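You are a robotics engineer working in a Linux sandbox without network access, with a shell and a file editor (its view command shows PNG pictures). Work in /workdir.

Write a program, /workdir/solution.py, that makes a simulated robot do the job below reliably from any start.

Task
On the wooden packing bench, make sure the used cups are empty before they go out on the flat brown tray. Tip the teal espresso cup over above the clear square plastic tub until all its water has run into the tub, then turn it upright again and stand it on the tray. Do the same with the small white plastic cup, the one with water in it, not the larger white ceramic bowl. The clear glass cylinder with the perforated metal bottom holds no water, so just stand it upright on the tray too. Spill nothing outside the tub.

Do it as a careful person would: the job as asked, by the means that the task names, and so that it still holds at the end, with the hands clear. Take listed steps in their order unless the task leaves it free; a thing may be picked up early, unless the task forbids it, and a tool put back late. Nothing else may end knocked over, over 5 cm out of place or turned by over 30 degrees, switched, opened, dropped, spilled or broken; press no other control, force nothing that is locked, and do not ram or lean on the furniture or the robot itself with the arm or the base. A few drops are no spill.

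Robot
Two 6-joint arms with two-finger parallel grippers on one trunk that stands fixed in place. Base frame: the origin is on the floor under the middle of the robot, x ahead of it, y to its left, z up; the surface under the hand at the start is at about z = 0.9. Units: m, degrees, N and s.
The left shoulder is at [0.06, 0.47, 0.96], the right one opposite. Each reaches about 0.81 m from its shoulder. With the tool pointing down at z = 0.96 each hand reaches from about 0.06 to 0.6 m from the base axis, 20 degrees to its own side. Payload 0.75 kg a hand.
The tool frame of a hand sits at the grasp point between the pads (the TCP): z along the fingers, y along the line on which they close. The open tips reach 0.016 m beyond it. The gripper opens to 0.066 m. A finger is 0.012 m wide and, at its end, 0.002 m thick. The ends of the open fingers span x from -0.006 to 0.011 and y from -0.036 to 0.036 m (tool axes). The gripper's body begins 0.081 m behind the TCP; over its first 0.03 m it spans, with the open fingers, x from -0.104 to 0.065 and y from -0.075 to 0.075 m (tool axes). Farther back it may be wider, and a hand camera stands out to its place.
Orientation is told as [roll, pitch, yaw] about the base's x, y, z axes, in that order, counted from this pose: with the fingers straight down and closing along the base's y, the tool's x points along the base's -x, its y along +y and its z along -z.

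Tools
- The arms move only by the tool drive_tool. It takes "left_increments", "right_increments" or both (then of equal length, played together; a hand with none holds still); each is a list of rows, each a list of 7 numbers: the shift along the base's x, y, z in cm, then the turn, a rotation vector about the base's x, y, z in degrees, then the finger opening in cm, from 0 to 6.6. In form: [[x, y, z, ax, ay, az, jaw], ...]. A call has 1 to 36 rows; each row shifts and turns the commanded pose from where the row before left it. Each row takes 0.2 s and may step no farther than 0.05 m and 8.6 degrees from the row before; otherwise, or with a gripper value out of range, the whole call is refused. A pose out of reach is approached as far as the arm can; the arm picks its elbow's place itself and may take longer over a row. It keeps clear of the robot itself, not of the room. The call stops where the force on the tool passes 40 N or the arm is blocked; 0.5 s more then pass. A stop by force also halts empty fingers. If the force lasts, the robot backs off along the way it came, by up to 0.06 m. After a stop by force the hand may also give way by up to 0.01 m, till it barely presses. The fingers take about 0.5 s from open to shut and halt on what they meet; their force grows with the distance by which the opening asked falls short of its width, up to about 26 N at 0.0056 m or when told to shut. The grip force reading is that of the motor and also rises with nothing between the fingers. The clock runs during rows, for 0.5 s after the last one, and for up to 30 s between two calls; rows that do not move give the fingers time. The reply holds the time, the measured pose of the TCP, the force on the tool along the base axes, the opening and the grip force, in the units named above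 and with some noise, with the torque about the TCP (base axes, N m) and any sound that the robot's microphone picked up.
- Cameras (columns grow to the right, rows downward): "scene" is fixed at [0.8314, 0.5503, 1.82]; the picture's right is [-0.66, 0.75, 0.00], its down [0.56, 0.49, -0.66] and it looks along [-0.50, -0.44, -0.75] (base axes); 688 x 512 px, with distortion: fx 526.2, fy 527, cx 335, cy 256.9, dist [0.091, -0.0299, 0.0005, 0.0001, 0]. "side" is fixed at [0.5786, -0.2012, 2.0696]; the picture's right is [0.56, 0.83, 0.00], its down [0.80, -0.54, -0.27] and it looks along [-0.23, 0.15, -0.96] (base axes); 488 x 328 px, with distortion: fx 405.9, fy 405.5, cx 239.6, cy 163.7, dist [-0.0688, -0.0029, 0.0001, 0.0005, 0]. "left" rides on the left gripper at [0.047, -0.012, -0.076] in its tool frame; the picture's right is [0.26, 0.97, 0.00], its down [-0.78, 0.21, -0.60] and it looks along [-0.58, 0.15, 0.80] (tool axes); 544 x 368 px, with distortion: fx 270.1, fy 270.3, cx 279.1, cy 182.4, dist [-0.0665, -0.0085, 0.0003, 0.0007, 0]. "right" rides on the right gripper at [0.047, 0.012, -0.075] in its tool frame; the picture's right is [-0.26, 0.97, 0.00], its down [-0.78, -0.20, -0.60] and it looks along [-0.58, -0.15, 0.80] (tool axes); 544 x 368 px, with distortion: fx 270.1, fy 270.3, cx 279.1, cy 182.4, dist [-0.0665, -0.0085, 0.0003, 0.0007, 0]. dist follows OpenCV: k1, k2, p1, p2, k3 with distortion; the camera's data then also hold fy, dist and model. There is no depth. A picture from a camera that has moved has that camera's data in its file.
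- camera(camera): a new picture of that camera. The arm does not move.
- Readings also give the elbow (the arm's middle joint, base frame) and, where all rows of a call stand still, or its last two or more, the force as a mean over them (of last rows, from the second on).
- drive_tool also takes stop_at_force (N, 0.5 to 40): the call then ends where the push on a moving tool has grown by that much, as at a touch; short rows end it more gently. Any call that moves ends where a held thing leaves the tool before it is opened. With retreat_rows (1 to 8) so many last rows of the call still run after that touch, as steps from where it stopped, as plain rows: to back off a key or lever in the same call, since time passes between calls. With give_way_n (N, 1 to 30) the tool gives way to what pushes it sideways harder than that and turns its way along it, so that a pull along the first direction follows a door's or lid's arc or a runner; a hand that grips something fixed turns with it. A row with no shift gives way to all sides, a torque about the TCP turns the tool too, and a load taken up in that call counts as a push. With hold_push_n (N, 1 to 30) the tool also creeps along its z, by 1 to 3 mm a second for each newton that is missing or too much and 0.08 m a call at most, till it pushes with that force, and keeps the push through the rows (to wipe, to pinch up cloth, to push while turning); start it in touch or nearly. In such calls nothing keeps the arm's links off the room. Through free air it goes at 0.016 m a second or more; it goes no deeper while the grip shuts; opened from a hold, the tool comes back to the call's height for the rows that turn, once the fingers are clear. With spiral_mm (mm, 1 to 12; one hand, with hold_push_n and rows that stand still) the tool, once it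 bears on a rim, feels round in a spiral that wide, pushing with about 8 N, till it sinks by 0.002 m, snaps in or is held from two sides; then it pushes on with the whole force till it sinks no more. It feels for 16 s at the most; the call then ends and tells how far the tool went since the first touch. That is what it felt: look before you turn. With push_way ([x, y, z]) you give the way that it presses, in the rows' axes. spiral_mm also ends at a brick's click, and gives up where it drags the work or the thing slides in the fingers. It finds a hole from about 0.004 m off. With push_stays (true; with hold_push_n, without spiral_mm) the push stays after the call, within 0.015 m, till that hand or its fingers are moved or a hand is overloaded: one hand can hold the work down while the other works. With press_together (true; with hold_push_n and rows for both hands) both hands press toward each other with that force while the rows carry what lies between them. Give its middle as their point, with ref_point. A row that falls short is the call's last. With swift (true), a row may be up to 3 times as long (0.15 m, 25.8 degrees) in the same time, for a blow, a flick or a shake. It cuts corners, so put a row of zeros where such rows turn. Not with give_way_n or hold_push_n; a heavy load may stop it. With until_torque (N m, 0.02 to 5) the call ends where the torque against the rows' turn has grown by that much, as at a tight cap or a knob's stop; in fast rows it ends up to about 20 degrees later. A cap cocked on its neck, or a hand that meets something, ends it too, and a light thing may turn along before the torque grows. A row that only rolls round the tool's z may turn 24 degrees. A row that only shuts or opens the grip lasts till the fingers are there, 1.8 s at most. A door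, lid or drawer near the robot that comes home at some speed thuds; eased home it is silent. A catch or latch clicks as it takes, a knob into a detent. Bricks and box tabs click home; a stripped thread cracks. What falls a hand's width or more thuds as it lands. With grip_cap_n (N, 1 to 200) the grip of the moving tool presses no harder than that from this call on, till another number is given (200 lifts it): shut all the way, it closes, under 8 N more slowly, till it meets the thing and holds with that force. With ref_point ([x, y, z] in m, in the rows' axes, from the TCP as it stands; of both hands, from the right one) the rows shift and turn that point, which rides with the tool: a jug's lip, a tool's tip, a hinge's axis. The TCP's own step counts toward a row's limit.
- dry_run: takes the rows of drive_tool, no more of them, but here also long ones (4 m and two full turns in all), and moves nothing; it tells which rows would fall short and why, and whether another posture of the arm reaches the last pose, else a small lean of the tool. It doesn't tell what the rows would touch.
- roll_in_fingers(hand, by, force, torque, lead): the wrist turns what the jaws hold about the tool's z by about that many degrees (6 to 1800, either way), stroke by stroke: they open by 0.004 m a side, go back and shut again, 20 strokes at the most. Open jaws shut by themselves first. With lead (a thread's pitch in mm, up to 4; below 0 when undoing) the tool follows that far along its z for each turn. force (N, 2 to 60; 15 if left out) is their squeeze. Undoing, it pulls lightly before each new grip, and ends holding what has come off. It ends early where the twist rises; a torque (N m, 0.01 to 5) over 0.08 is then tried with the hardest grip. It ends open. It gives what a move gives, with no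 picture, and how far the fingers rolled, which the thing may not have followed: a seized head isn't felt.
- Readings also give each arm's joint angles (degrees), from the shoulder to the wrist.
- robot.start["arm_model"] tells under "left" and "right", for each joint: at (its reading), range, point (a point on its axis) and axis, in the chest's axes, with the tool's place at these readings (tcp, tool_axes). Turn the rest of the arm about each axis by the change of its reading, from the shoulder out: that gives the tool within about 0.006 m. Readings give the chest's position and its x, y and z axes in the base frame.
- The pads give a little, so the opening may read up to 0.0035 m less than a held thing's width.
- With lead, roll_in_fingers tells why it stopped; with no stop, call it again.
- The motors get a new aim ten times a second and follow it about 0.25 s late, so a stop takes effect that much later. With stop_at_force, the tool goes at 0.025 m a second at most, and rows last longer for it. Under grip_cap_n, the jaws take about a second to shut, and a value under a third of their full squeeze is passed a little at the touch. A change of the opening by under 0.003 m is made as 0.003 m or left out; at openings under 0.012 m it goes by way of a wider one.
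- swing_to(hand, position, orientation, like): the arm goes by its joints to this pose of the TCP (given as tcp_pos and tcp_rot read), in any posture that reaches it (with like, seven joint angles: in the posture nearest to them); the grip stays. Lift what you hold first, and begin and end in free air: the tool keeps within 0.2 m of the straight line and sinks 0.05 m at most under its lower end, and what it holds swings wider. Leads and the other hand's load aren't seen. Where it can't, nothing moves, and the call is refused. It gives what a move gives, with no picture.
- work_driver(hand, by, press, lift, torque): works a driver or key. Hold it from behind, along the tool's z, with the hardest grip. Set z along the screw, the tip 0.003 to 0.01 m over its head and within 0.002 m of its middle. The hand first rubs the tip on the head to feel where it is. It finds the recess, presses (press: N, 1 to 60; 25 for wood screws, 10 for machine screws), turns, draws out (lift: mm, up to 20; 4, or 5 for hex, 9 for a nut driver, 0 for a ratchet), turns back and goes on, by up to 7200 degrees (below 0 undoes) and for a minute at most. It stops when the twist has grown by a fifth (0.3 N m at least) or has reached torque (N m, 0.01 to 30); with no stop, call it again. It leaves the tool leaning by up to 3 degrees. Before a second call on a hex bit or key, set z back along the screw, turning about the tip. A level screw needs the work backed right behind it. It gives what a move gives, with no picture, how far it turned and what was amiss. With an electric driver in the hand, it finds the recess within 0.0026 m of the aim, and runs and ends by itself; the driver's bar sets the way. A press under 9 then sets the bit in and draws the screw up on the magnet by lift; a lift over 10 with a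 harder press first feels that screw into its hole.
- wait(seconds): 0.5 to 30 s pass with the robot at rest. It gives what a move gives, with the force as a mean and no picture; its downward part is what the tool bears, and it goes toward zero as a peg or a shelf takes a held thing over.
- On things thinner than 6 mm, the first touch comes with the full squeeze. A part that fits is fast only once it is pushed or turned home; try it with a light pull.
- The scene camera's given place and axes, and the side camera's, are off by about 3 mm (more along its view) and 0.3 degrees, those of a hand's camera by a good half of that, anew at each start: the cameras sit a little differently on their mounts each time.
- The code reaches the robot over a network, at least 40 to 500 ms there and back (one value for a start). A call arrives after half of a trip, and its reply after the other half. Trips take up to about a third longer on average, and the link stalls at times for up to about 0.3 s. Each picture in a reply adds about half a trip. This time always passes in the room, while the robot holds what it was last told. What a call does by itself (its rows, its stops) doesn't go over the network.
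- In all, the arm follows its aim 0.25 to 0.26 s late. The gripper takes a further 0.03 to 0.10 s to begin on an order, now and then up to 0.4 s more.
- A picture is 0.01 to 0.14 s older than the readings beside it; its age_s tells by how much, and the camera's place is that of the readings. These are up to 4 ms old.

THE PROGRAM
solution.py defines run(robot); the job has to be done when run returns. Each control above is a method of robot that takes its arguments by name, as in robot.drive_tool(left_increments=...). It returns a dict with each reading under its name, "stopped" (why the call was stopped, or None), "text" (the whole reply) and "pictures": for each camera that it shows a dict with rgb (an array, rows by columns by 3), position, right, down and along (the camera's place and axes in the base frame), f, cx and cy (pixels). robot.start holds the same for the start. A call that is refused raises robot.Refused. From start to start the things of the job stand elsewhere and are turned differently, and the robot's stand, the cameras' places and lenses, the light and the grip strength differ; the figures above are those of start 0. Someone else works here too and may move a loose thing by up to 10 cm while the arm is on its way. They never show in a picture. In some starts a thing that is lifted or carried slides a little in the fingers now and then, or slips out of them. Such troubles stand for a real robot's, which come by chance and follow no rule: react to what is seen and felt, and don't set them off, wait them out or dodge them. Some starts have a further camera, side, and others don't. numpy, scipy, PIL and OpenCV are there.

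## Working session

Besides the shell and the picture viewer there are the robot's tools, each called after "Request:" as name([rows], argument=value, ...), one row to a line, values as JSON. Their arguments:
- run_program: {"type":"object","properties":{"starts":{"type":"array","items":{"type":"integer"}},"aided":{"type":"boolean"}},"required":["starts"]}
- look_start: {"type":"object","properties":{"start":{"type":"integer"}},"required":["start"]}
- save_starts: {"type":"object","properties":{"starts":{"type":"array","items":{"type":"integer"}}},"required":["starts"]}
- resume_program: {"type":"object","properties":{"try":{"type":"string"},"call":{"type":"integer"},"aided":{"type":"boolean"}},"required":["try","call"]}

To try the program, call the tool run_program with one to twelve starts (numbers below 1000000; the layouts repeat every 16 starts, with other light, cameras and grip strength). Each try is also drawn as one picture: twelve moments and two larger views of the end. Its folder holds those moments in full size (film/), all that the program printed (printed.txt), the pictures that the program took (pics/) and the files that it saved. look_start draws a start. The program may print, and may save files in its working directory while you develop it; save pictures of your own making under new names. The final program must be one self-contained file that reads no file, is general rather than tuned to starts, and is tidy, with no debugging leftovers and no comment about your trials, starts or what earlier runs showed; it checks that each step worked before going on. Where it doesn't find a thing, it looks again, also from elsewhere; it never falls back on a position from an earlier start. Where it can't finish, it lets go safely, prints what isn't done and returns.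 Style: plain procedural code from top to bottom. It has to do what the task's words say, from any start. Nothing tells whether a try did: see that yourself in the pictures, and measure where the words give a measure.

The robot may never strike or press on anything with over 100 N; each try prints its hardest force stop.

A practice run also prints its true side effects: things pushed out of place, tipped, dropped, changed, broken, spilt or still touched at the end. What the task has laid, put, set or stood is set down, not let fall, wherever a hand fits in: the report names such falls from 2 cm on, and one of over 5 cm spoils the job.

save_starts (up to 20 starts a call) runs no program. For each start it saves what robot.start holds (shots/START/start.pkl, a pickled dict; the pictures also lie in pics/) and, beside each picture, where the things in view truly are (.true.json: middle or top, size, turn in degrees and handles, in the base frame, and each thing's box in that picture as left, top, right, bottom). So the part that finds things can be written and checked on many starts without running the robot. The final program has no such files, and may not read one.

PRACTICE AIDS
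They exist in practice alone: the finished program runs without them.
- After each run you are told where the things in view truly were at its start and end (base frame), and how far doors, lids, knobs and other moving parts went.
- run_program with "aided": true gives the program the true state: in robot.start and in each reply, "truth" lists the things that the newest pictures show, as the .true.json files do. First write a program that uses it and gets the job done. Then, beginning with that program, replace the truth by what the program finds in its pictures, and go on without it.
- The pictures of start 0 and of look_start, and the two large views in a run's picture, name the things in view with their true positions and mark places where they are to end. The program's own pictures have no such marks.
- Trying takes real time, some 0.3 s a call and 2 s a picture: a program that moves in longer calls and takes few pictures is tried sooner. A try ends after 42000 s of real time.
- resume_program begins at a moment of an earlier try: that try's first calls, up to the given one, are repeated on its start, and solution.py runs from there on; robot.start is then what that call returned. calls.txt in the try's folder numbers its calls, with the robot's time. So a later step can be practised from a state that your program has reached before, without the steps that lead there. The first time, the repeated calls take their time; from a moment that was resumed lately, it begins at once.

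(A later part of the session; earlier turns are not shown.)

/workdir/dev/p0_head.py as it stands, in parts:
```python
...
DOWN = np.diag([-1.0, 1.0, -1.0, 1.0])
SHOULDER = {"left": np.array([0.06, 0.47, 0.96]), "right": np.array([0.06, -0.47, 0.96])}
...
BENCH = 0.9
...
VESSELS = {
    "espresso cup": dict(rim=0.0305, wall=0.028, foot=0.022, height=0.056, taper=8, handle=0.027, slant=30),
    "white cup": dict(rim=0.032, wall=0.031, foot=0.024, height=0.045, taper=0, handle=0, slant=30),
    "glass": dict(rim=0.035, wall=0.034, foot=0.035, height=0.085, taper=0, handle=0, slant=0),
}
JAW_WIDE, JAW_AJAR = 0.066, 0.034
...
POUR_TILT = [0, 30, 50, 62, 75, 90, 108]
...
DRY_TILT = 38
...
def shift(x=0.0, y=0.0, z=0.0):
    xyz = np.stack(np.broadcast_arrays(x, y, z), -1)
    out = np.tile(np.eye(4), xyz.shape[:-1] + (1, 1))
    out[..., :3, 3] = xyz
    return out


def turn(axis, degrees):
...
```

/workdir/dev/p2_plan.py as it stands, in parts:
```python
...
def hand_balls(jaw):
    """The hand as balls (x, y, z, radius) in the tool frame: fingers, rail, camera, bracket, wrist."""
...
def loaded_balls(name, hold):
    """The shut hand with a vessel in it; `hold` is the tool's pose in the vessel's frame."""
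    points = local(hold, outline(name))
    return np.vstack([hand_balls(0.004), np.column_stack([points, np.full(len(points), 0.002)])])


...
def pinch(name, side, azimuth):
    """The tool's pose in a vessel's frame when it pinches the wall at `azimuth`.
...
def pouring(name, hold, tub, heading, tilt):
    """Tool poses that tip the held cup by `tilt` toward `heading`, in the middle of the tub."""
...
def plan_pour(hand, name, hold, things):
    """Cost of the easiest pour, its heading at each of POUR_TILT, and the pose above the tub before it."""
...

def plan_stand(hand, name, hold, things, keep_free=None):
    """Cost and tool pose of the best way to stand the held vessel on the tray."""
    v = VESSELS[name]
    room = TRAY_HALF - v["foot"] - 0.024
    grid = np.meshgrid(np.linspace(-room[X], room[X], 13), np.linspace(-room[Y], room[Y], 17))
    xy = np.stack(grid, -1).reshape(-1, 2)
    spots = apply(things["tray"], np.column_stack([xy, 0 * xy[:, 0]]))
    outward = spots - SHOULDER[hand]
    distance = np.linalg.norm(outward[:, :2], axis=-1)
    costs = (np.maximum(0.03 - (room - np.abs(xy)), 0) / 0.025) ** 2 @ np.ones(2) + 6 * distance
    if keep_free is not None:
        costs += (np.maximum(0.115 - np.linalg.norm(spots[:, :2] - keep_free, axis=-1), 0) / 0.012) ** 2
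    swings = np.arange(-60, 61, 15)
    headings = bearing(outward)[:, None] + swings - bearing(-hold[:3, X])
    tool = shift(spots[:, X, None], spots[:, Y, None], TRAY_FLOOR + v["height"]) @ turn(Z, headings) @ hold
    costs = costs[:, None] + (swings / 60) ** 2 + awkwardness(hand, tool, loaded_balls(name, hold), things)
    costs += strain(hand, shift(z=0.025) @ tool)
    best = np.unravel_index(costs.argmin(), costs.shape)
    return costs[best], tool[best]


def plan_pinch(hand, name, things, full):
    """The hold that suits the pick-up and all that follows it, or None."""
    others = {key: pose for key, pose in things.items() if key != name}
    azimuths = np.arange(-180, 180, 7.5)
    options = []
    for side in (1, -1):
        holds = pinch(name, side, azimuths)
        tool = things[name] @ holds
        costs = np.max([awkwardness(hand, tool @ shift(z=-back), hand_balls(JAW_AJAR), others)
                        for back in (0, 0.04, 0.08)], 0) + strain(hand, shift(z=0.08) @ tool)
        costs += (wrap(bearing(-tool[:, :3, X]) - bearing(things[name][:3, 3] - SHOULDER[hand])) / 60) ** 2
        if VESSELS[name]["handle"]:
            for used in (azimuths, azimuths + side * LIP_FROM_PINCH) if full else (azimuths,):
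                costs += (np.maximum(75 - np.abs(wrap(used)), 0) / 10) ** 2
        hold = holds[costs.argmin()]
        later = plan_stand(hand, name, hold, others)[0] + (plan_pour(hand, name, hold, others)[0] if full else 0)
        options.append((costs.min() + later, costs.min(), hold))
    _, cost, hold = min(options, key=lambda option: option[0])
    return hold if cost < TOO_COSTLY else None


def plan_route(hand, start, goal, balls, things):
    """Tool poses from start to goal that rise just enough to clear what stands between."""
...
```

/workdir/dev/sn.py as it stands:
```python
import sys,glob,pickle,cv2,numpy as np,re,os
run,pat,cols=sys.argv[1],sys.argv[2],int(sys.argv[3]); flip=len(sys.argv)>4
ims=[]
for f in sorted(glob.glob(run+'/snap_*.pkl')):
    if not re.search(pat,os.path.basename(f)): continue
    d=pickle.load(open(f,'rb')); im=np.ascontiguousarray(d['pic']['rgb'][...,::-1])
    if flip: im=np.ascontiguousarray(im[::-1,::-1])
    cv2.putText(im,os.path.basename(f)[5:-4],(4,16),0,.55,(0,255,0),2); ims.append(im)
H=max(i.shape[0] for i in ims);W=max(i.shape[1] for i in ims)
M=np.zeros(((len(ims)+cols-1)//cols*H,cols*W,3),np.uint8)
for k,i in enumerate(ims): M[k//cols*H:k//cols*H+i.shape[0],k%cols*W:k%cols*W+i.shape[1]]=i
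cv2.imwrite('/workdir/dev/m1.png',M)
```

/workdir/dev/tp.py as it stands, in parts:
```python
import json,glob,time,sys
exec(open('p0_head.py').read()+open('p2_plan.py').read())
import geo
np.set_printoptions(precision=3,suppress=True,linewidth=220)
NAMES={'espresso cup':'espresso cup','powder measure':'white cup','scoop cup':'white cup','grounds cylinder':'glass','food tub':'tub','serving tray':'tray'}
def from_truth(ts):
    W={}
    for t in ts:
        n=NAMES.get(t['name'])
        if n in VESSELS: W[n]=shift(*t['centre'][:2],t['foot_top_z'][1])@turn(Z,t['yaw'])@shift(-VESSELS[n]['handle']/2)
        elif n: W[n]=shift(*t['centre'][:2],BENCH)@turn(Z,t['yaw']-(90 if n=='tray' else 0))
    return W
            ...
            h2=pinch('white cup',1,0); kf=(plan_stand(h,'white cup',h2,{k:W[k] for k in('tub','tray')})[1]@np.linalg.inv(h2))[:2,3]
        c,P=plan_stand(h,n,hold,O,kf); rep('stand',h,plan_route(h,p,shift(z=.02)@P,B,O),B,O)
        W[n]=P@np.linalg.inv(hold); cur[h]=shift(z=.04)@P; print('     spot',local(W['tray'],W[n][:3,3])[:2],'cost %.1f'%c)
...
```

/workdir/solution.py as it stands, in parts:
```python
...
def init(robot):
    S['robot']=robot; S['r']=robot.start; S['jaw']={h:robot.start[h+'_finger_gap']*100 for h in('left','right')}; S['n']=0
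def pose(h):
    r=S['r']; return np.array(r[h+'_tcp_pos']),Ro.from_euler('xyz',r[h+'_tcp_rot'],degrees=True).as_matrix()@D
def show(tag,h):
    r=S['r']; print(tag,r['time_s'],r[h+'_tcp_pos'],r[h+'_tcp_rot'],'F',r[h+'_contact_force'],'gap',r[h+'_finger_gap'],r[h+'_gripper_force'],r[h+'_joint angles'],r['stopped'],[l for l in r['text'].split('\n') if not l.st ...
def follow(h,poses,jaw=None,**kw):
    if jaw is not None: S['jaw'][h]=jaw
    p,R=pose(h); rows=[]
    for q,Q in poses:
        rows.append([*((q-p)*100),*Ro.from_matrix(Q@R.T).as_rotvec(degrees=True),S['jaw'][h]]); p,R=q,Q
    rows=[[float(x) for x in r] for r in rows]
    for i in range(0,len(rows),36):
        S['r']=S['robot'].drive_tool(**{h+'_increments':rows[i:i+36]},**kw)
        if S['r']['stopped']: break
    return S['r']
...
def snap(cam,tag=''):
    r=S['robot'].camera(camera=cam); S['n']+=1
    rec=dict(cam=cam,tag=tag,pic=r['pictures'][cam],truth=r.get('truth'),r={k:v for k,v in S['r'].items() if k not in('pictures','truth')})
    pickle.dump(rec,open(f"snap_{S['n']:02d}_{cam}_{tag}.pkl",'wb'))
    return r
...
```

```bash
cd /workdir/dev; python3 - <<'E'
s=open('p2_plan.py').read()
s=s.replace("def plan_stand(hand, name, hold, things, keep_free=None):","def plan_stand(hand, name, hold, things, keep_free=()):")
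s=s.replace('''    if keep_free is not None:
        costs += (np.maximum(0.115 - np.linalg.norm(spots[:, :2] - keep_free, axis=-1), 0) / 0.012) ** 2
''','''    for spot in keep_free:
        costs += (np.maximum(0.115 - np.linalg.norm(spots[:, :2] - spot, axis=-1), 0) / 0.012) ** 2
''')
s=s.replace('''def plan_pinch(''','''def hand_for(pose):
    return min(SHOULDER, key=lambda hand: np.linalg.norm(pose[:3, 3] - SHOULDER[hand]))


def best_spots(names, things):
    """Where on the empty tray each of these vessels would be stood most easily."""
    fixed = {key: things[key] for key in ("tub", "tray")}
    spots = []
    for name in names:
        hold = pinch(name, 1, 0)
        tool = plan_stand(hand_for(things[name]), name, hold, fixed)[1]
        spots.append((tool @ np.linalg.inv(hold))[:2, 3])
    return spots


def plan_pinch(''')
open('p2_plan.py','w').write(s)
s=open('tp.py').read()
a=s.index("        kf=None"); b=s.index("        c,P=plan_stand")
s=s[:a]+"        kf=best_spots(list(VESSELS)[list(VESSELS).index(n)+1:],W)\n"+s[b:]
open('tp.py','w').write(s)
E
cat > p3_move.py <<'E'
# ---------------------------------------------------------------- moving

def tool_pose(job, hand):
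    pose = shift(*job["reading"][hand + "_tcp_pos"])
    pose[:3, :3] = Rotation.from_euler("xyz", job["reading"][hand + "_tcp_rot"], degrees=True).as_matrix()
    return pose @ DOWN


def drive(job, hand, steps):
    """Play rows of (shift in m, rotation vector in degrees); True if nothing stopped them."""
    rows = [[*(100 * step[:3]), *step[3:], 100 * job["jaw"][hand]] for step in steps]
    for first in range(0, len(rows), 36):
        part = [[float(value) for value in row] for row in rows[first:first + 36]]
        job["reading"] = job["robot"].drive_tool(**{hand + "_increments": part})
        if job["reading"]["stopped"]:
            return False
    return True


def follow(job, hand, route, speed, spin):
    """Move smoothly from the measured pose through `route`, at most `speed` m/s and `spin` degrees/s."""
    route = np.array([tool_pose(job, hand), *route])
    places, turns = route[:, :3, 3], Rotation.from_matrix(route[:, :3, :3])
    seconds = np.maximum(np.linalg.norm(np.diff(places, axis=0), axis=1) / speed,
                         np.degrees((turns[1:] * turns[:-1].inv()).magnitude()) / spin)
    clock = np.concatenate([[0], np.cumsum(seconds + 1e-6)])
    ticks = np.linspace(0, clock[-1], int(np.ceil(clock[-1] / 0.2)) + 1)
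    ease = 3 if len(ticks) > 3 else 1
    ticks = np.pad(ticks, ease // 2, mode="edge")
    places = np.stack([np.interp(ticks, clock, axis) for axis in places.T], 1)
    places = ndimage.uniform_filter1d(places, ease, axis=0, mode="nearest")
    frames = ndimage.uniform_filter1d(Slerp(clock, turns)(ticks).as_matrix(), ease, axis=0, mode="nearest")
    turns = Rotation.from_matrix(frames)
    return drive(job, hand, np.hstack([np.diff(places, axis=0), (turns[1:] * turns[:-1].inv()).as_rotvec(degrees=True)]))


def settle(job, hand, goal, within):
    """Make up for the sag and friction that leave the soft arm short of its goal."""
    for _ in range(3):
        if np.linalg.norm(tool_pose(job, hand)[:3, 3] - goal[:3, 3]) < within:
            break
        if not follow(job, hand, [goal], 0.04, 15):
            return False
    return True


def set_jaw(job, hand, opening):
    job["jaw"][hand] = opening
    return drive(job, hand, np.zeros((1, 6)))


E
cat > logw.py <<'E'


# ---- development logger
import pickle as _pk, time as _tm
np.set_printoptions(precision=4,suppress=True,linewidth=220)
NAMES={'espresso cup':'espresso cup','powder measure':'white cup','scoop cup':'white cup','grounds cylinder':'glass','food tub':'tub','serving tray':'tray'}
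def from_truth(ts):
    W={}
    for t in ts:
        n=NAMES.get(t['name'])
        if n in VESSELS: W[n]=shift(*t['centre'][:2],t['foot_top_z'][1])@turn(Z,t['yaw'])@shift(-VESSELS[n]['handle']/2)
        elif n: W[n]=shift(*t['centre'][:2],BENCH)@turn(Z,t['yaw']-(90 if n=='tray' else 0))
    return W
class Log:
    def __init__(s,robot):
        s.r=robot; s.start=robot.start; s.Refused=robot.Refused; s.n=0; s.last=robot.start; s.tag=''; s.seen={}; s.recs=[]; s.extra=None
        s.note(robot.start)
    def note(s,r):
        for t in r.get('truth') or []:
            n=NAMES.get(t['name'])
            if not n: continue
            o=s.seen.get(n)
            if o and (np.linalg.norm(np.subtract(o['centre'],t['centre']))>.002 or abs(o['yaw']-t['yaw'])>3): print('      truth',n,t['centre'],t['yaw'],t['tilt'],t['foot_top_z'])
            s.seen[n]=t
    def show(s,r,h,what):
        s.n+=1; s.last=r
        print(s.n,s.tag,what,'t',r['time_s'],h,r[h+'_tcp_pos'],r[h+'_tcp_rot'],'F',r[h+'_contact_force'],'gap',r[h+'_finger_gap'],r[h+'_gripper_force'],r[h+'_joint angles'],r['stopped'] or '',[l for l in r['text'].split('\n') if l and not l.startswith(('left','right','time','chest','truth'))] or '')
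        s.note(r)
    def drive_tool(s,**k):
        r=s.r.drive_tool(**k); h='left' if 'left_increments' in k else 'right'
        s.show(r,h,'rows%d'%len(k[h+'_increments'])); s.recs.append(dict(tag=s.tag,k=k,r={a:b for a,b in r.items() if a not in('pictures',)})); return r
    def wait(s,**k):
        r=s.r.wait(**k); s.show(r,'right','wait'); return r
    def dry_run(s,**k):
        s.n+=1; return s.r.dry_run(**k)
    def camera(s,camera):
        r=s.r.camera(camera=camera); s.n+=1; s.note(r)
        _pk.dump(dict(cam=camera,tag=s.tag,pic=r['pictures'][camera],truth=r.get('truth'),seen=dict(s.seen),extra=s.extra,r={k:v for k,v in s.last.items() if k not in('pictures','truth')}),open(f"snap_{s.n:03d}_{camera}_{s.tag}.pkl",'wb'))
        return r
    def done(s):
        _pk.dump(s.recs,open('moves.pkl','wb'))
E
cat > d1.py <<'E'
def run(robot):
    L=Log(robot)
    try: body(L)
    finally: L.done()
def body(L):
    job=dict(robot=L,reading=L.start,jaw=dict(left=JAW_WIDE,right=JAW_WIDE))
    home={h:tool_pose(job,h) for h in SHOULDER}
    fixed=[c for c in('scene','side') if c in L.start['pictures']]
    print('cams',fixed)
    W=lambda: from_truth(L.seen.values())
    def snap(tag,*cams):
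        L.tag=tag
        for c in cams: L.camera(camera=c)
    def go(h,goal,B,w,v=.2):
        return follow(job,h,plan_route(h,tool_pose(job,h),goal,B,w),v,40)
    def look(h,n,full,tag):
        for k in range(3):
            w=W(); hold=plan_pinch(h,n,w,full); G=w[n]@hold; L.extra=dict(hold=hold,name=n)
            job['jaw'][h]=JAW_WIDE
            L.tag=tag+'go'; go(h,G@shift(0.005,0,-.08),hand_balls(JAW_WIDE),w); snap(tag+'far',h,*fixed)
            if np.linalg.norm(W()[n][:2,3]-w[n][:2,3])<.005: break
        job['jaw'][h]=JAW_AJAR
        follow(job,h,[G@shift(z=-.04)],.06,20); snap(tag+'near',h)
        return hold
    h='right'
    holds={}
    for n in('espresso cup','white cup'):
        holds[n]=look(h,n,True,n[:3]); follow(job,h,[shift(z=.04)@tool_pose(job,h)],.1,20)
    n='espresso cup'; hold=holds[n]; w=W(); O={k:v for k,v in w.items() if k!=n}; B=loaded_balls(n,hold)
    c,hd,E=plan_pour(h,n,hold,w); job['jaw'][h]=0
    L.tag='carry'; go(h,E,B,w,.15); snap('entry',h,*fixed)
    w=W(); c,hd,E=plan_pour(h,n,hold,w)
    path=lambda f: pouring(n,hold,w['tub'],np.interp(f,POUR_TILT,hd),f)
    follow(job,h,[E,*path(np.linspace(0,DRY_TILT,8))],.07,30); settle(job,h,path(DRY_TILT),.004); snap('dry',h,*fixed)
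    follow(job,h,path(np.linspace(DRY_TILT,108,15)),.05,20); snap('end',h,*fixed); print('target',path(108)[:3,3])
    f=np.linspace(108,0,12); follow(job,h,[*(shift(z=np.interp(f,[0,80,108],[.05,.03,0]))@path(f)),E],.1,35)
    c,P=plan_stand(h,n,hold,O,best_spots(['white cup','glass'],w))
    L.tag='tray'; go(h,shift(z=.02)@P,B,w,.15); snap('above',h,*fixed); print('target',P[:3,3]+[0,0,.02])
    job['jaw'][h]=JAW_WIDE
    go(h,home[h],hand_balls(JAW_WIDE),W())
    h='left'; n='glass'
    look(h,n,False,'gl0'); follow(job,h,[shift(z=.04)@tool_pose(job,h)],.1,20)
    VESSELS[n]['slant']=30
    hold=look(h,n,False,'gl30'); G=W()[n]@hold
    follow(job,h,[G],.04,20); settle(job,h,G,.003); snap('at',h,'scene')
    set_jaw(job,h,0); snap('shut',h,'scene')
    w=W(); O={k:v for k,v in w.items() if k!=n}; B=loaded_balls(n,hold)
    tub=shift(w['tray'][0,3]+.04,min(w['tray'][1,3]+.15,.2),.9)
    c,hd,E=plan_pour(h,n,hold,{'tub':tub}); up=shift(z=.045)
    path=lambda f: up@pouring(n,hold,tub,np.interp(f,POUR_TILT,hd),f)
    L.tag='gcarry'
    if not go(h,path(0),B,O,.15): snap('lost',h,*fixed); return
    snap('g0',h,*fixed)
    for a,b in((0,38),(38,75),(75,108),(108,0)):
        ok=follow(job,h,path(np.linspace(a,b,10)),.08,30); snap('g%d'%b,h,*fixed)
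        if not ok and job['reading'][h+'_finger_gap']<.0005: return
    c,P=plan_stand(h,n,hold,{k:v for k,v in W().items() if k!=n})
    L.tag='gtray'; go(h,shift(z=.02)@P,B,O,.15); snap('gabove',h,'scene')
    follow(job,h,[P],.03,15); settle(job,h,P,.003); snap('gdown',h,'scene')
    set_jaw(job,h,JAW_AJAR); follow(job,h,[shift(z=.05)@tool_pose(job,h)],.08,20); snap('gopen',h)
    go(h,home[h],hand_balls(JAW_WIDE),W()); snap('final',*fixed)
E
python3 tp.py $(seq 0 15) > /tmp/tp.txt;  awk '/start/{s=$2} /side/{n=$1} /reach/{for(i=1;i<=NF;i++){if($i=="clr")c=$(i+1); if($i=="strain")t=$(i+1)}; if(c<0.017||t>4)print s,n,$0}' /tmp/tp.txt
cat p0_head.py p2_plan.py p3_move.py logw.py d1.py > ../solution.py
```

```text
0 espresso     pour   reach 0.584 roll  -11..  77 bend  49.. 90 twist    4..  76 clr 0.020 strain 5.3 [ 0.497 -0.121  1.033] zmax 1.033
7 espresso     pour   reach 0.592 roll -107..  30 bend  46..109 twist -132.. -85 clr 0.017 strain 12.2 [ 0.428 -0.112  1.033] zmax 1.033
7 espresso     stand  reach 0.589 roll   -3..  28 bend  61.. 85 twist  -83..  -8 clr 0.020 strain 8.7 [0.389 0.097 0.977] zmax 1.090
7 white     go     reach 0.593 roll   -3..   4 bend  45.. 68 twist   -9..  -3 clr 0.030 strain 12.6 [ 0.436 -0.229  1.011] zmax 1.052
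7 white     stand  reach 0.582 roll  -12..  -1 bend  56.. 68 twist    3..  25 clr 0.015 strain 4.6 [0.315 0.118 0.966] zmax 1.075
```

Request:
run_program(starts=[7], aided=true)

```text
start 7: the program ran to its end; ended at 96 s after 86 calls; force stops 0; side effects: none; picture: runs/007_start7/film.png
truly, at the start (base frame, m): espresso cup middle [0.343, -0.276, 0.928], turned -20.0 degrees; food tub middle [0.439, -0.067, 0.947], turned 88.0 degrees; serving tray middle [0.43, 0.22, 0.908], turned 90.0 degrees; powder measure middle [0.487, -0.229, 0.923], turned 68.0 degrees; grounds cylinder middle [0.409, 0.46, 0.942], turned -154.0 degrees; bench brush middle [0.6, 0.57, 0.907], turned -82.0 degrees; probe thermometer middle [0.599, 0.343, 0.909], turned -100.0 degrees; passed stamp middle [0.6, -0.325, 0.935], turned -90.0 degrees; decaf stamp middle [0.6, -0.25, 0.935], turned -90.0 degrees
truly, at the end (base frame, m): espresso cup middle [0.343, -0.276, 0.928], turned -20.0 degrees; food tub middle [0.439, -0.082, 0.947], turned 91.0 degrees; serving tray middle [0.43, 0.22, 0.908], turned 90.0 degrees; powder measure middle [0.487, -0.229, 0.923], turned 68.0 degrees; grounds cylinder middle [0.383, 0.312, 0.946], turned 164.0 degrees; passed stamp middle [0.6, -0.325, 0.935], turned -90.0 degrees; decaf stamp middle [0.6, -0.25, 0.935], turned -90.0 degrees; ink pad middle [0.72, -0.37, 0.908], turned -90.0 degrees; index card middle [0.63, -0.09, 0.901], turned -87.0 degrees; bench brush middle [0.6, 0.57, 0.907], turned -82.0 degrees; probe thermometer middle [0.599, 0.343, 0.909], turned -100.0 degrees
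 glass [0.356, 0.498, 0.944] -155.0 2 [0.9, 0.988]
54 gcarry rows14 t 65.0 left [0.4695, 0.1683, 1.0343] [0.4, -29.5, 0.0] F [-12.7, 12.4, -7.3] gap 0.0055 28.4 [44.3, 15.1, 0.0, 79.9, -22.6, 65.1, 50.4]  ['stops so far: 1']
      truth glass [0.469, 0.198, 0.998] -166.0 2 [0.954, 1.042]
58 g0 rows12 t 68.8 left [0.5034, 0.1939, 1.0373] [-16.6, 3.6, 38.5] F [11.7, -7.4, 4.9] gap 0.0055 28.2 [28.2, 23.5, 0.0, 63.3, 9.9, 79.4, 66.6]  ['stops so far: 1']
      truth glass [0.474, 0.196, 0.997] -135.0 37 [0.938, 1.056]
62 g38 rows11 t 72.3 left [0.5019, 0.2336, 1.0467] [-34.5, 36.5, 59.7] F [18.7, -3.9, 1.1] gap 0.0053 28.1 [13.5, 10.3, 0.0, 92.4, 48.7, 57.6, 64.9]  ['stops so far: 1']
      truth glass [0.472, 0.203, 1.017] -132.0 71 [0.963, 1.071]
66 g75 rows9 t 75.5 left [0.4954, 0.2455, 1.0879] [-73.1, 60.3, 38.6] F [16.8, -2.0, -4.0] gap 0.0053 28.0 [7.0, 6.0, 0.0, 110.9, 96.8, 58.8, 34.8]  ['stops so far: 1']
      truth glass [0.47, 0.2, 1.074] 153.0 102 [1.021, 1.126]
70 g108 rows25 t 81.9 left [0.4676, 0.1654, 1.0378] [1.4, -26.0, -2.1] F [15.4, -15.2, 4.4] gap 0.0053 27.8 [43.7, 16.7, 0.0, 75.7, -19.2, 69.6, 45.8]  ['stops so far: 1']
      truth glass [0.469, 0.199, 1.006] -170.0 9 [0.958, 1.053]
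74 gtray rows8 t 84.9 left [0.3619, 0.2814, 1.0203] [-1.6, -30.3, -25.9] F [10.6, -9.0, 2.5] gap 0.0053 27.9 [33.1, -18.0, 0.0, 121.7, -2.9, 46.1, 8.2]  ['stops so far: 1']
      truth glass [0.381, 0.31, 0.986] 165.0 7 [0.938, 1.034]
77 gabove rows8 t 87.7 left [0.3624, 0.2825, 0.996] [-0.4, -31.5, -26.5] F [-0.6, -0.1, 5.8] gap 0.0053 27.8 [33.7, -17.1, 0.0, 126.1, -5.3, 39.9, 10.2]  ['stops so far: 1']
      truth glass [0.382, 0.31, 0.963] 164.0 9 [0.914, 1.012]
78 gabove rows2 t 88.7 left [0.3641, 0.2811, 0.9843] [0.1, -30.0, -26.7] F [-4.3, 5.0, -0.9] gap 0.0053 28.0 [33.9, -15.2, 0.0, 126.3, -5.8, 39.3, 10.7]  ['stops so far: 1']
      truth glass [0.383, 0.31, 0.951] 164.0 8 [0.902, 1.0]
81 gdown rows1 t 91.1 left [0.3642, 0.2812, 0.9842] [0.2, -30.1, -26.8] F [0.6, -0.3, 2.0] gap 0.0343 0.1 [33.9, -15.2, 0.0, 126.3, -6.0, 39.3, 10.8]  ['stops so far: 1']
      truth glass [0.383, 0.312, 0.946] 164.0 0 [0.904, 0.989]
82 gdown rows6 t 93.0 left [0.365, 0.2803, 1.022] [0.2, -28.5, -26.6] F [2.4, -1.1, -9.0] gap 0.0343 0.1 [34.0, -16.5, 0.0, 119.4, -4.9, 48.9, 9.7]  ['stops so far: 1']
84 gopen rows9 t 95.7 left [0.3002, 0.4666, 1.1699] [-0.6, -1.8, 0.0] F [-8.2, -2.2, -12.0] gap 0.0343 0.0 [0.3, -19.9, 0.0, 89.0, 0.6, 109.2, 0.5]  ['stops so far: 1']
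```

```bash
cd /workdir; cut -c1-230 runs/007_start7/printed.txt | head -60; python3 dev/sn.py runs/007_start7 'right|left' 5
```

```text
cams ['scene', 'side']
1 espgo rows14 t 3.6 right [0.2883, -0.3133, 1.0232] [-9.4, -30.1, 89.5] F [-0.4, -2.3, 7.1] gap 0.066 0.0 [16.7, -28.5, 0.0, 129.7, 28.5, 62.5, -80.1]  
5 espfar rows6 t 6.2 right [0.296, -0.2888, 0.9866] [-9.2, -29.9, 89.8] F [1.0, -1.9, 7.7] gap 0.034 0.1 [22.2, -23.0, 0.0, 132.8, 29.7, 52.7, -79.8]  
7 espnear rows5 t 8.1 right [0.2944, -0.2884, 1.0135] [-7.0, -29.0, 88.9] F [2.3, 1.8, -10.1] gap 0.034 0.1 [22.5, -23.7, 0.0, 127.5, 26.9, 59.8, -75.1]  
8 whigo rows6 t 10.1 right [0.4431, -0.2628, 1.0152] [-1.4, -30.5, 76.5] F [-14.8, -2.8, -5.7] gap 0.066 0.1 [17.2, 3.8, 0.0, 99.3, 28.6, 62.1, -69.2]  
12 whifar rows6 t 12.7 right [0.455, -0.2425, 0.9797] [-0.5, -30.1, 75.5] F [-4.6, -2.8, 3.9] gap 0.034 0.1 [19.6, 9.1, 0.0, 99.2, 29.3, 57.0, -68.9]  
14 whinear rows5 t 14.5 right [0.4562, -0.242, 1.0028] [1.5, -29.1, 74.4] F [-2.2, -1.3, -8.7] gap 0.034 0.0 [19.6, 9.1, 0.0, 94.3, 27.5, 63.0, -65.0]  
15 carry rows10 t 17.2 right [0.4034, -0.0818, 1.0902] [-10.4, -30.6, 124.6] F [-19.1, -14.2, -10.5] gap 0.0 21.4 [37.6, 22.8, 0.0, 58.4, 29.4, 85.8, -83.0]  
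19 entry rows20 t 22.6 right [0.4132, -0.0932, 0.9901] [11.8, 1.3, 169.4] F [11.4, 13.9, 8.2] gap 0.0 21.8 [49.5, 45.1, 0.0, 34.2, -7.4, 110.2, -121.7]  
20 entry rows1 t 23.4 right [0.4141, -0.0941, 0.9795] [13.1, 2.0, 169.8] F [25.0, 29.1, 7.3] gap 0.0 22.3 [49.9, 45.1, 0.0, 36.3, -8.7, 108.8, -121.8]  
21 entry rows2 t 24.5 right [0.4139, -0.0933, 0.9929] [11.3, 2.8, 169.3] F [2.9, 2.7, -5.6] gap 0.0 22.1 [49.9, 43.5, 0.0, 36.5, -8.4, 108.2, -121.3]  
25 dry rows27 t 31.3 right [0.4291, -0.1096, 1.041] [64.8, 55.9, -94.2] F [8.4, 15.7, -2.7] gap 0.0 22.1 [58.8, 8.0, 0.0, 114.2, -106.0, 42.3, -88.4]  
target [ 0.4285 -0.1117  1.0332]
29 end rows27 t 35.9 right [0.4105, -0.1007, 1.0457] [13.0, 5.8, 170.3] F [-7.8, -9.9, -2.3] gap 0.0 22.4 [50.9, 49.4, 0.0, 15.1, -13.6, 123.4, -125.6]  
30 tray rows18 t 40.2 right [0.3896, 0.1009, 0.9827] [-8.5, -25.9, 71.5] F [-2.9, -6.8, 2.9] gap 0.0 21.3 [61.2, 64.4, 0.0, 1.0, -3.9, 87.7, -9.2]  
target [0.3892 0.0966 0.977 ]
34 above rows18 t 45.7 right [0.5045, -0.328, 1.203] [0.3, -14.4, 8.2] F [-8.7, -2.5, -13.1] gap 0.0658 0.1 [18.7, 36.9, 0.0, 2.3, -2.9, 126.6, 8.4] stopped in row 18 (right hand): the arm was blocked; the commanded pose is now th
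      truth tub [0.439, -0.082, 0.947] 91.0 0 [0.9, 0.995]
35 gl0go rows6 t 47.6 left [0.3981, 0.4273, 1.0628] [0.1, 0.3, -4.0] F [-8.3, 2.6, -1.7] gap 0.066 0.0 [7.2, -3.4, 0.0, 93.5, 0.0, 90.2, 3.1]  ['stops so far: 1']
39 gl0far rows6 t 50.1 left [0.4085, 0.4252, 1.0248] [0.0, -0.7, -4.1] F [1.7, -0.3, 6.4] gap 0.034 0.0 [7.3, -1.6, 0.0, 98.7, 0.0, 82.3, 3.2]  ['stops so far: 1']
      truth glass [0.357, 0.498, 0.943] -154.0 0 [0.9, 0.985]
      truth glass [0.355, 0.499, 0.942] -154.0 0 [0.9, 0.985]
41 gl0near rows5 t 52.0 left [0.4078, 0.4253, 1.0573] [0.1, 0.1, -4.1] F [-8.9, 0.8, -8.0] gap 0.034 0.0 [7.3, -1.6, 0.0, 92.5, 0.0, 89.3, 3.2]  ['stops so far: 1']
42 gl30go rows7 t 54.2 left [0.32, 0.4567, 1.0497] [-0.1, -29.5, 11.0] F [9.7, -1.2, 6.4] gap 0.066 0.1 [11.0, -37.1, 0.0, 129.3, -12.2, 60.6, 25.4]  ['stops so far: 1']
46 gl30far rows6 t 56.9 left [0.3392, 0.4616, 1.023] [-0.2, -31.2, 11.2] F [-2.0, -0.9, 6.9] gap 0.034 0.0 [8.8, -33.6, 0.0, 133.0, -12.8, 51.6, 25.3]  ['stops so far: 1']
48 gl30near rows8 t 59.4 left [0.3615, 0.4667, 0.9815] [0.1, -30.2, 10.9] F [-3.0, -1.7, 6.2] gap 0.034 0.1 [6.3, -26.0, 0.0, 135.8, -13.0, 42.0, 24.7]  ['stops so far: 1']
51 at rows1 t 60.9 left [0.362, 0.4666, 0.9807] [0.0, -30.2, 11.0] F [-2.5, -0.1, 6.4] gap 0.0055 28.3 [6.3, -25.8, 0.0, 135.8, -13.0, 41.8, 24.8]  ['stops so far: 1']
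      truth glass [0.356, 0.498, 0.944] -155.0 2 [0.9, 0.988]
54 gcarry rows14 t 65.0 left [0.4695, 0.1683, 1.0343] [0.4, -29.5, 0.0] F [-12.7, 12.4, -7.3] gap 0.0055 28.4 [44.3, 15.1, 0.0, 79.9, -22.6, 65.1, 50.4]  ['stops so far: 1']
      truth glass [0.469, 0.198, 0.998] -166.0 2 [0.954, 1.042]
58 g0 rows12 t 68.8 left [0.5034, 0.1939, 1.0373] [-16.6, 3.6, 38.5] F [11.7, -7.4, 4.9] gap 0.0055 28.2 [28.2, 23.5, 0.0, 63.3, 9.9, 79.4, 66.6]  ['stops so far: 1']
      truth glass [0.474, 0.196, 0.997] -135.0 37 [0.938, 1.056]
62 g38 rows11 t 72.3 left [0.5019, 0.2336, 1.0467] [-34.5, 36.5, 59.7] F [18.7, -3.9, 1.1] gap 0.0053 28.1 [13.5, 10.3, 0.0, 92.4, 48.7, 57.6, 64.9]  ['stops so far: 1']
      truth glass [0.472, 0.203, 1.017] -132.0 71 [0.963, 1.071]
66 g75 rows9 t 75.5 left [0.4954, 0.2455, 1.0879] [-73.1, 60.3, 38.6] F [16.8, -2.0, -4.0] gap 0.0053 28.0 [7.0, 6.0, 0.0, 110.9, 96.8, 58.8, 34.8]  ['stops so far: 1']
      truth glass [0.47, 0.2, 1.074] 153.0 102 [1.021, 1.126]
70 g108 rows25 t 81.9 left [0.4676, 0.1654, 1.0378] [1.4, -26.0, -2.1] F [15.4, -15.2, 4.4] gap 0.0053 27.8 [43.7, 16.7, 0.0, 75.7, -19.2, 69.6, 45.8]  ['stops so far: 1']
      truth glass [0.469, 0.199, 1.006] -170.0 9 [0.958, 1.053]
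74 gtray rows8 t 84.9 left [0.3619, 0.2814, 1.0203] [-1.6, -30.3, -25.9] F [10.6, -9.0, 2.5] gap 0.0053 27.9 [33.1, -18.0, 0.0, 121.7, -2.9, 46.1, 8.2]  ['stops so far: 1']
      truth glass [0.381, 0.31, 0.986] 165.0 7 [0.938, 1.034]
77 gabove rows8 t 87.7 left [0.3624, 0.2825, 0.996] [-0.4, -31.5, -26.5] F [-0.6, -0.1, 5.8] gap 0.0053 27.8 [33.7, -17.1, 0.0, 126.1, -5.3, 39.9, 10.2]  ['stops so far: 1']
      truth glass [0.382, 0.31, 0.963] 164.0 9 [0.914, 1.012]
78 gabove rows2 t 88.7 left [0.3641, 0.2811, 0.9843] [0.1, -30.0, -26.7] F [-4.3, 5.0, -0.9] gap 0.0053 28.0 [33.9, -15.2, 0.0, 126.3, -5.8, 39.3, 10.7]  ['stops so far: 1']
      truth glass [0.383, 0.31, 0.951] 164.0 8 [0.902, 1.0]
81 gdown rows1 t 91.1 left [0.3642, 0.2812, 0.9842] [0.2, -30.1, -26.8] F [0.6, -0.3, 2.0] gap 0.0343 0.1 [33.9, -15.2, 0.0, 126.3, -6.0, 39.3, 10.8]  ['stops so far: 1']
      truth glass [0.383, 0.312, 0.946] 164.0 0 [0.904, 0.989]
82 gdown rows6 t 93.0 left [0.365, 0.2803, 1.022] [0.2, -28.5, -26.6] F [2.4, -1.1, -9.0] gap 0.0343 0.1 [34.0, -16.5, 0.0, 119.4, -4.9, 48.9, 9.7]  ['stops so far: 1']
84 gopen rows9 t 95.7 left [0.3002, 0.4666, 1.1699] [-0.6, -1.8, 0.0] F [-8.2, -2.2, -12.0] gap 0.0343 0.0 [0.3, -19.9, 0.0, 89.0, 0.6, 109.2, 0.5]  ['stops so far: 1']
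```

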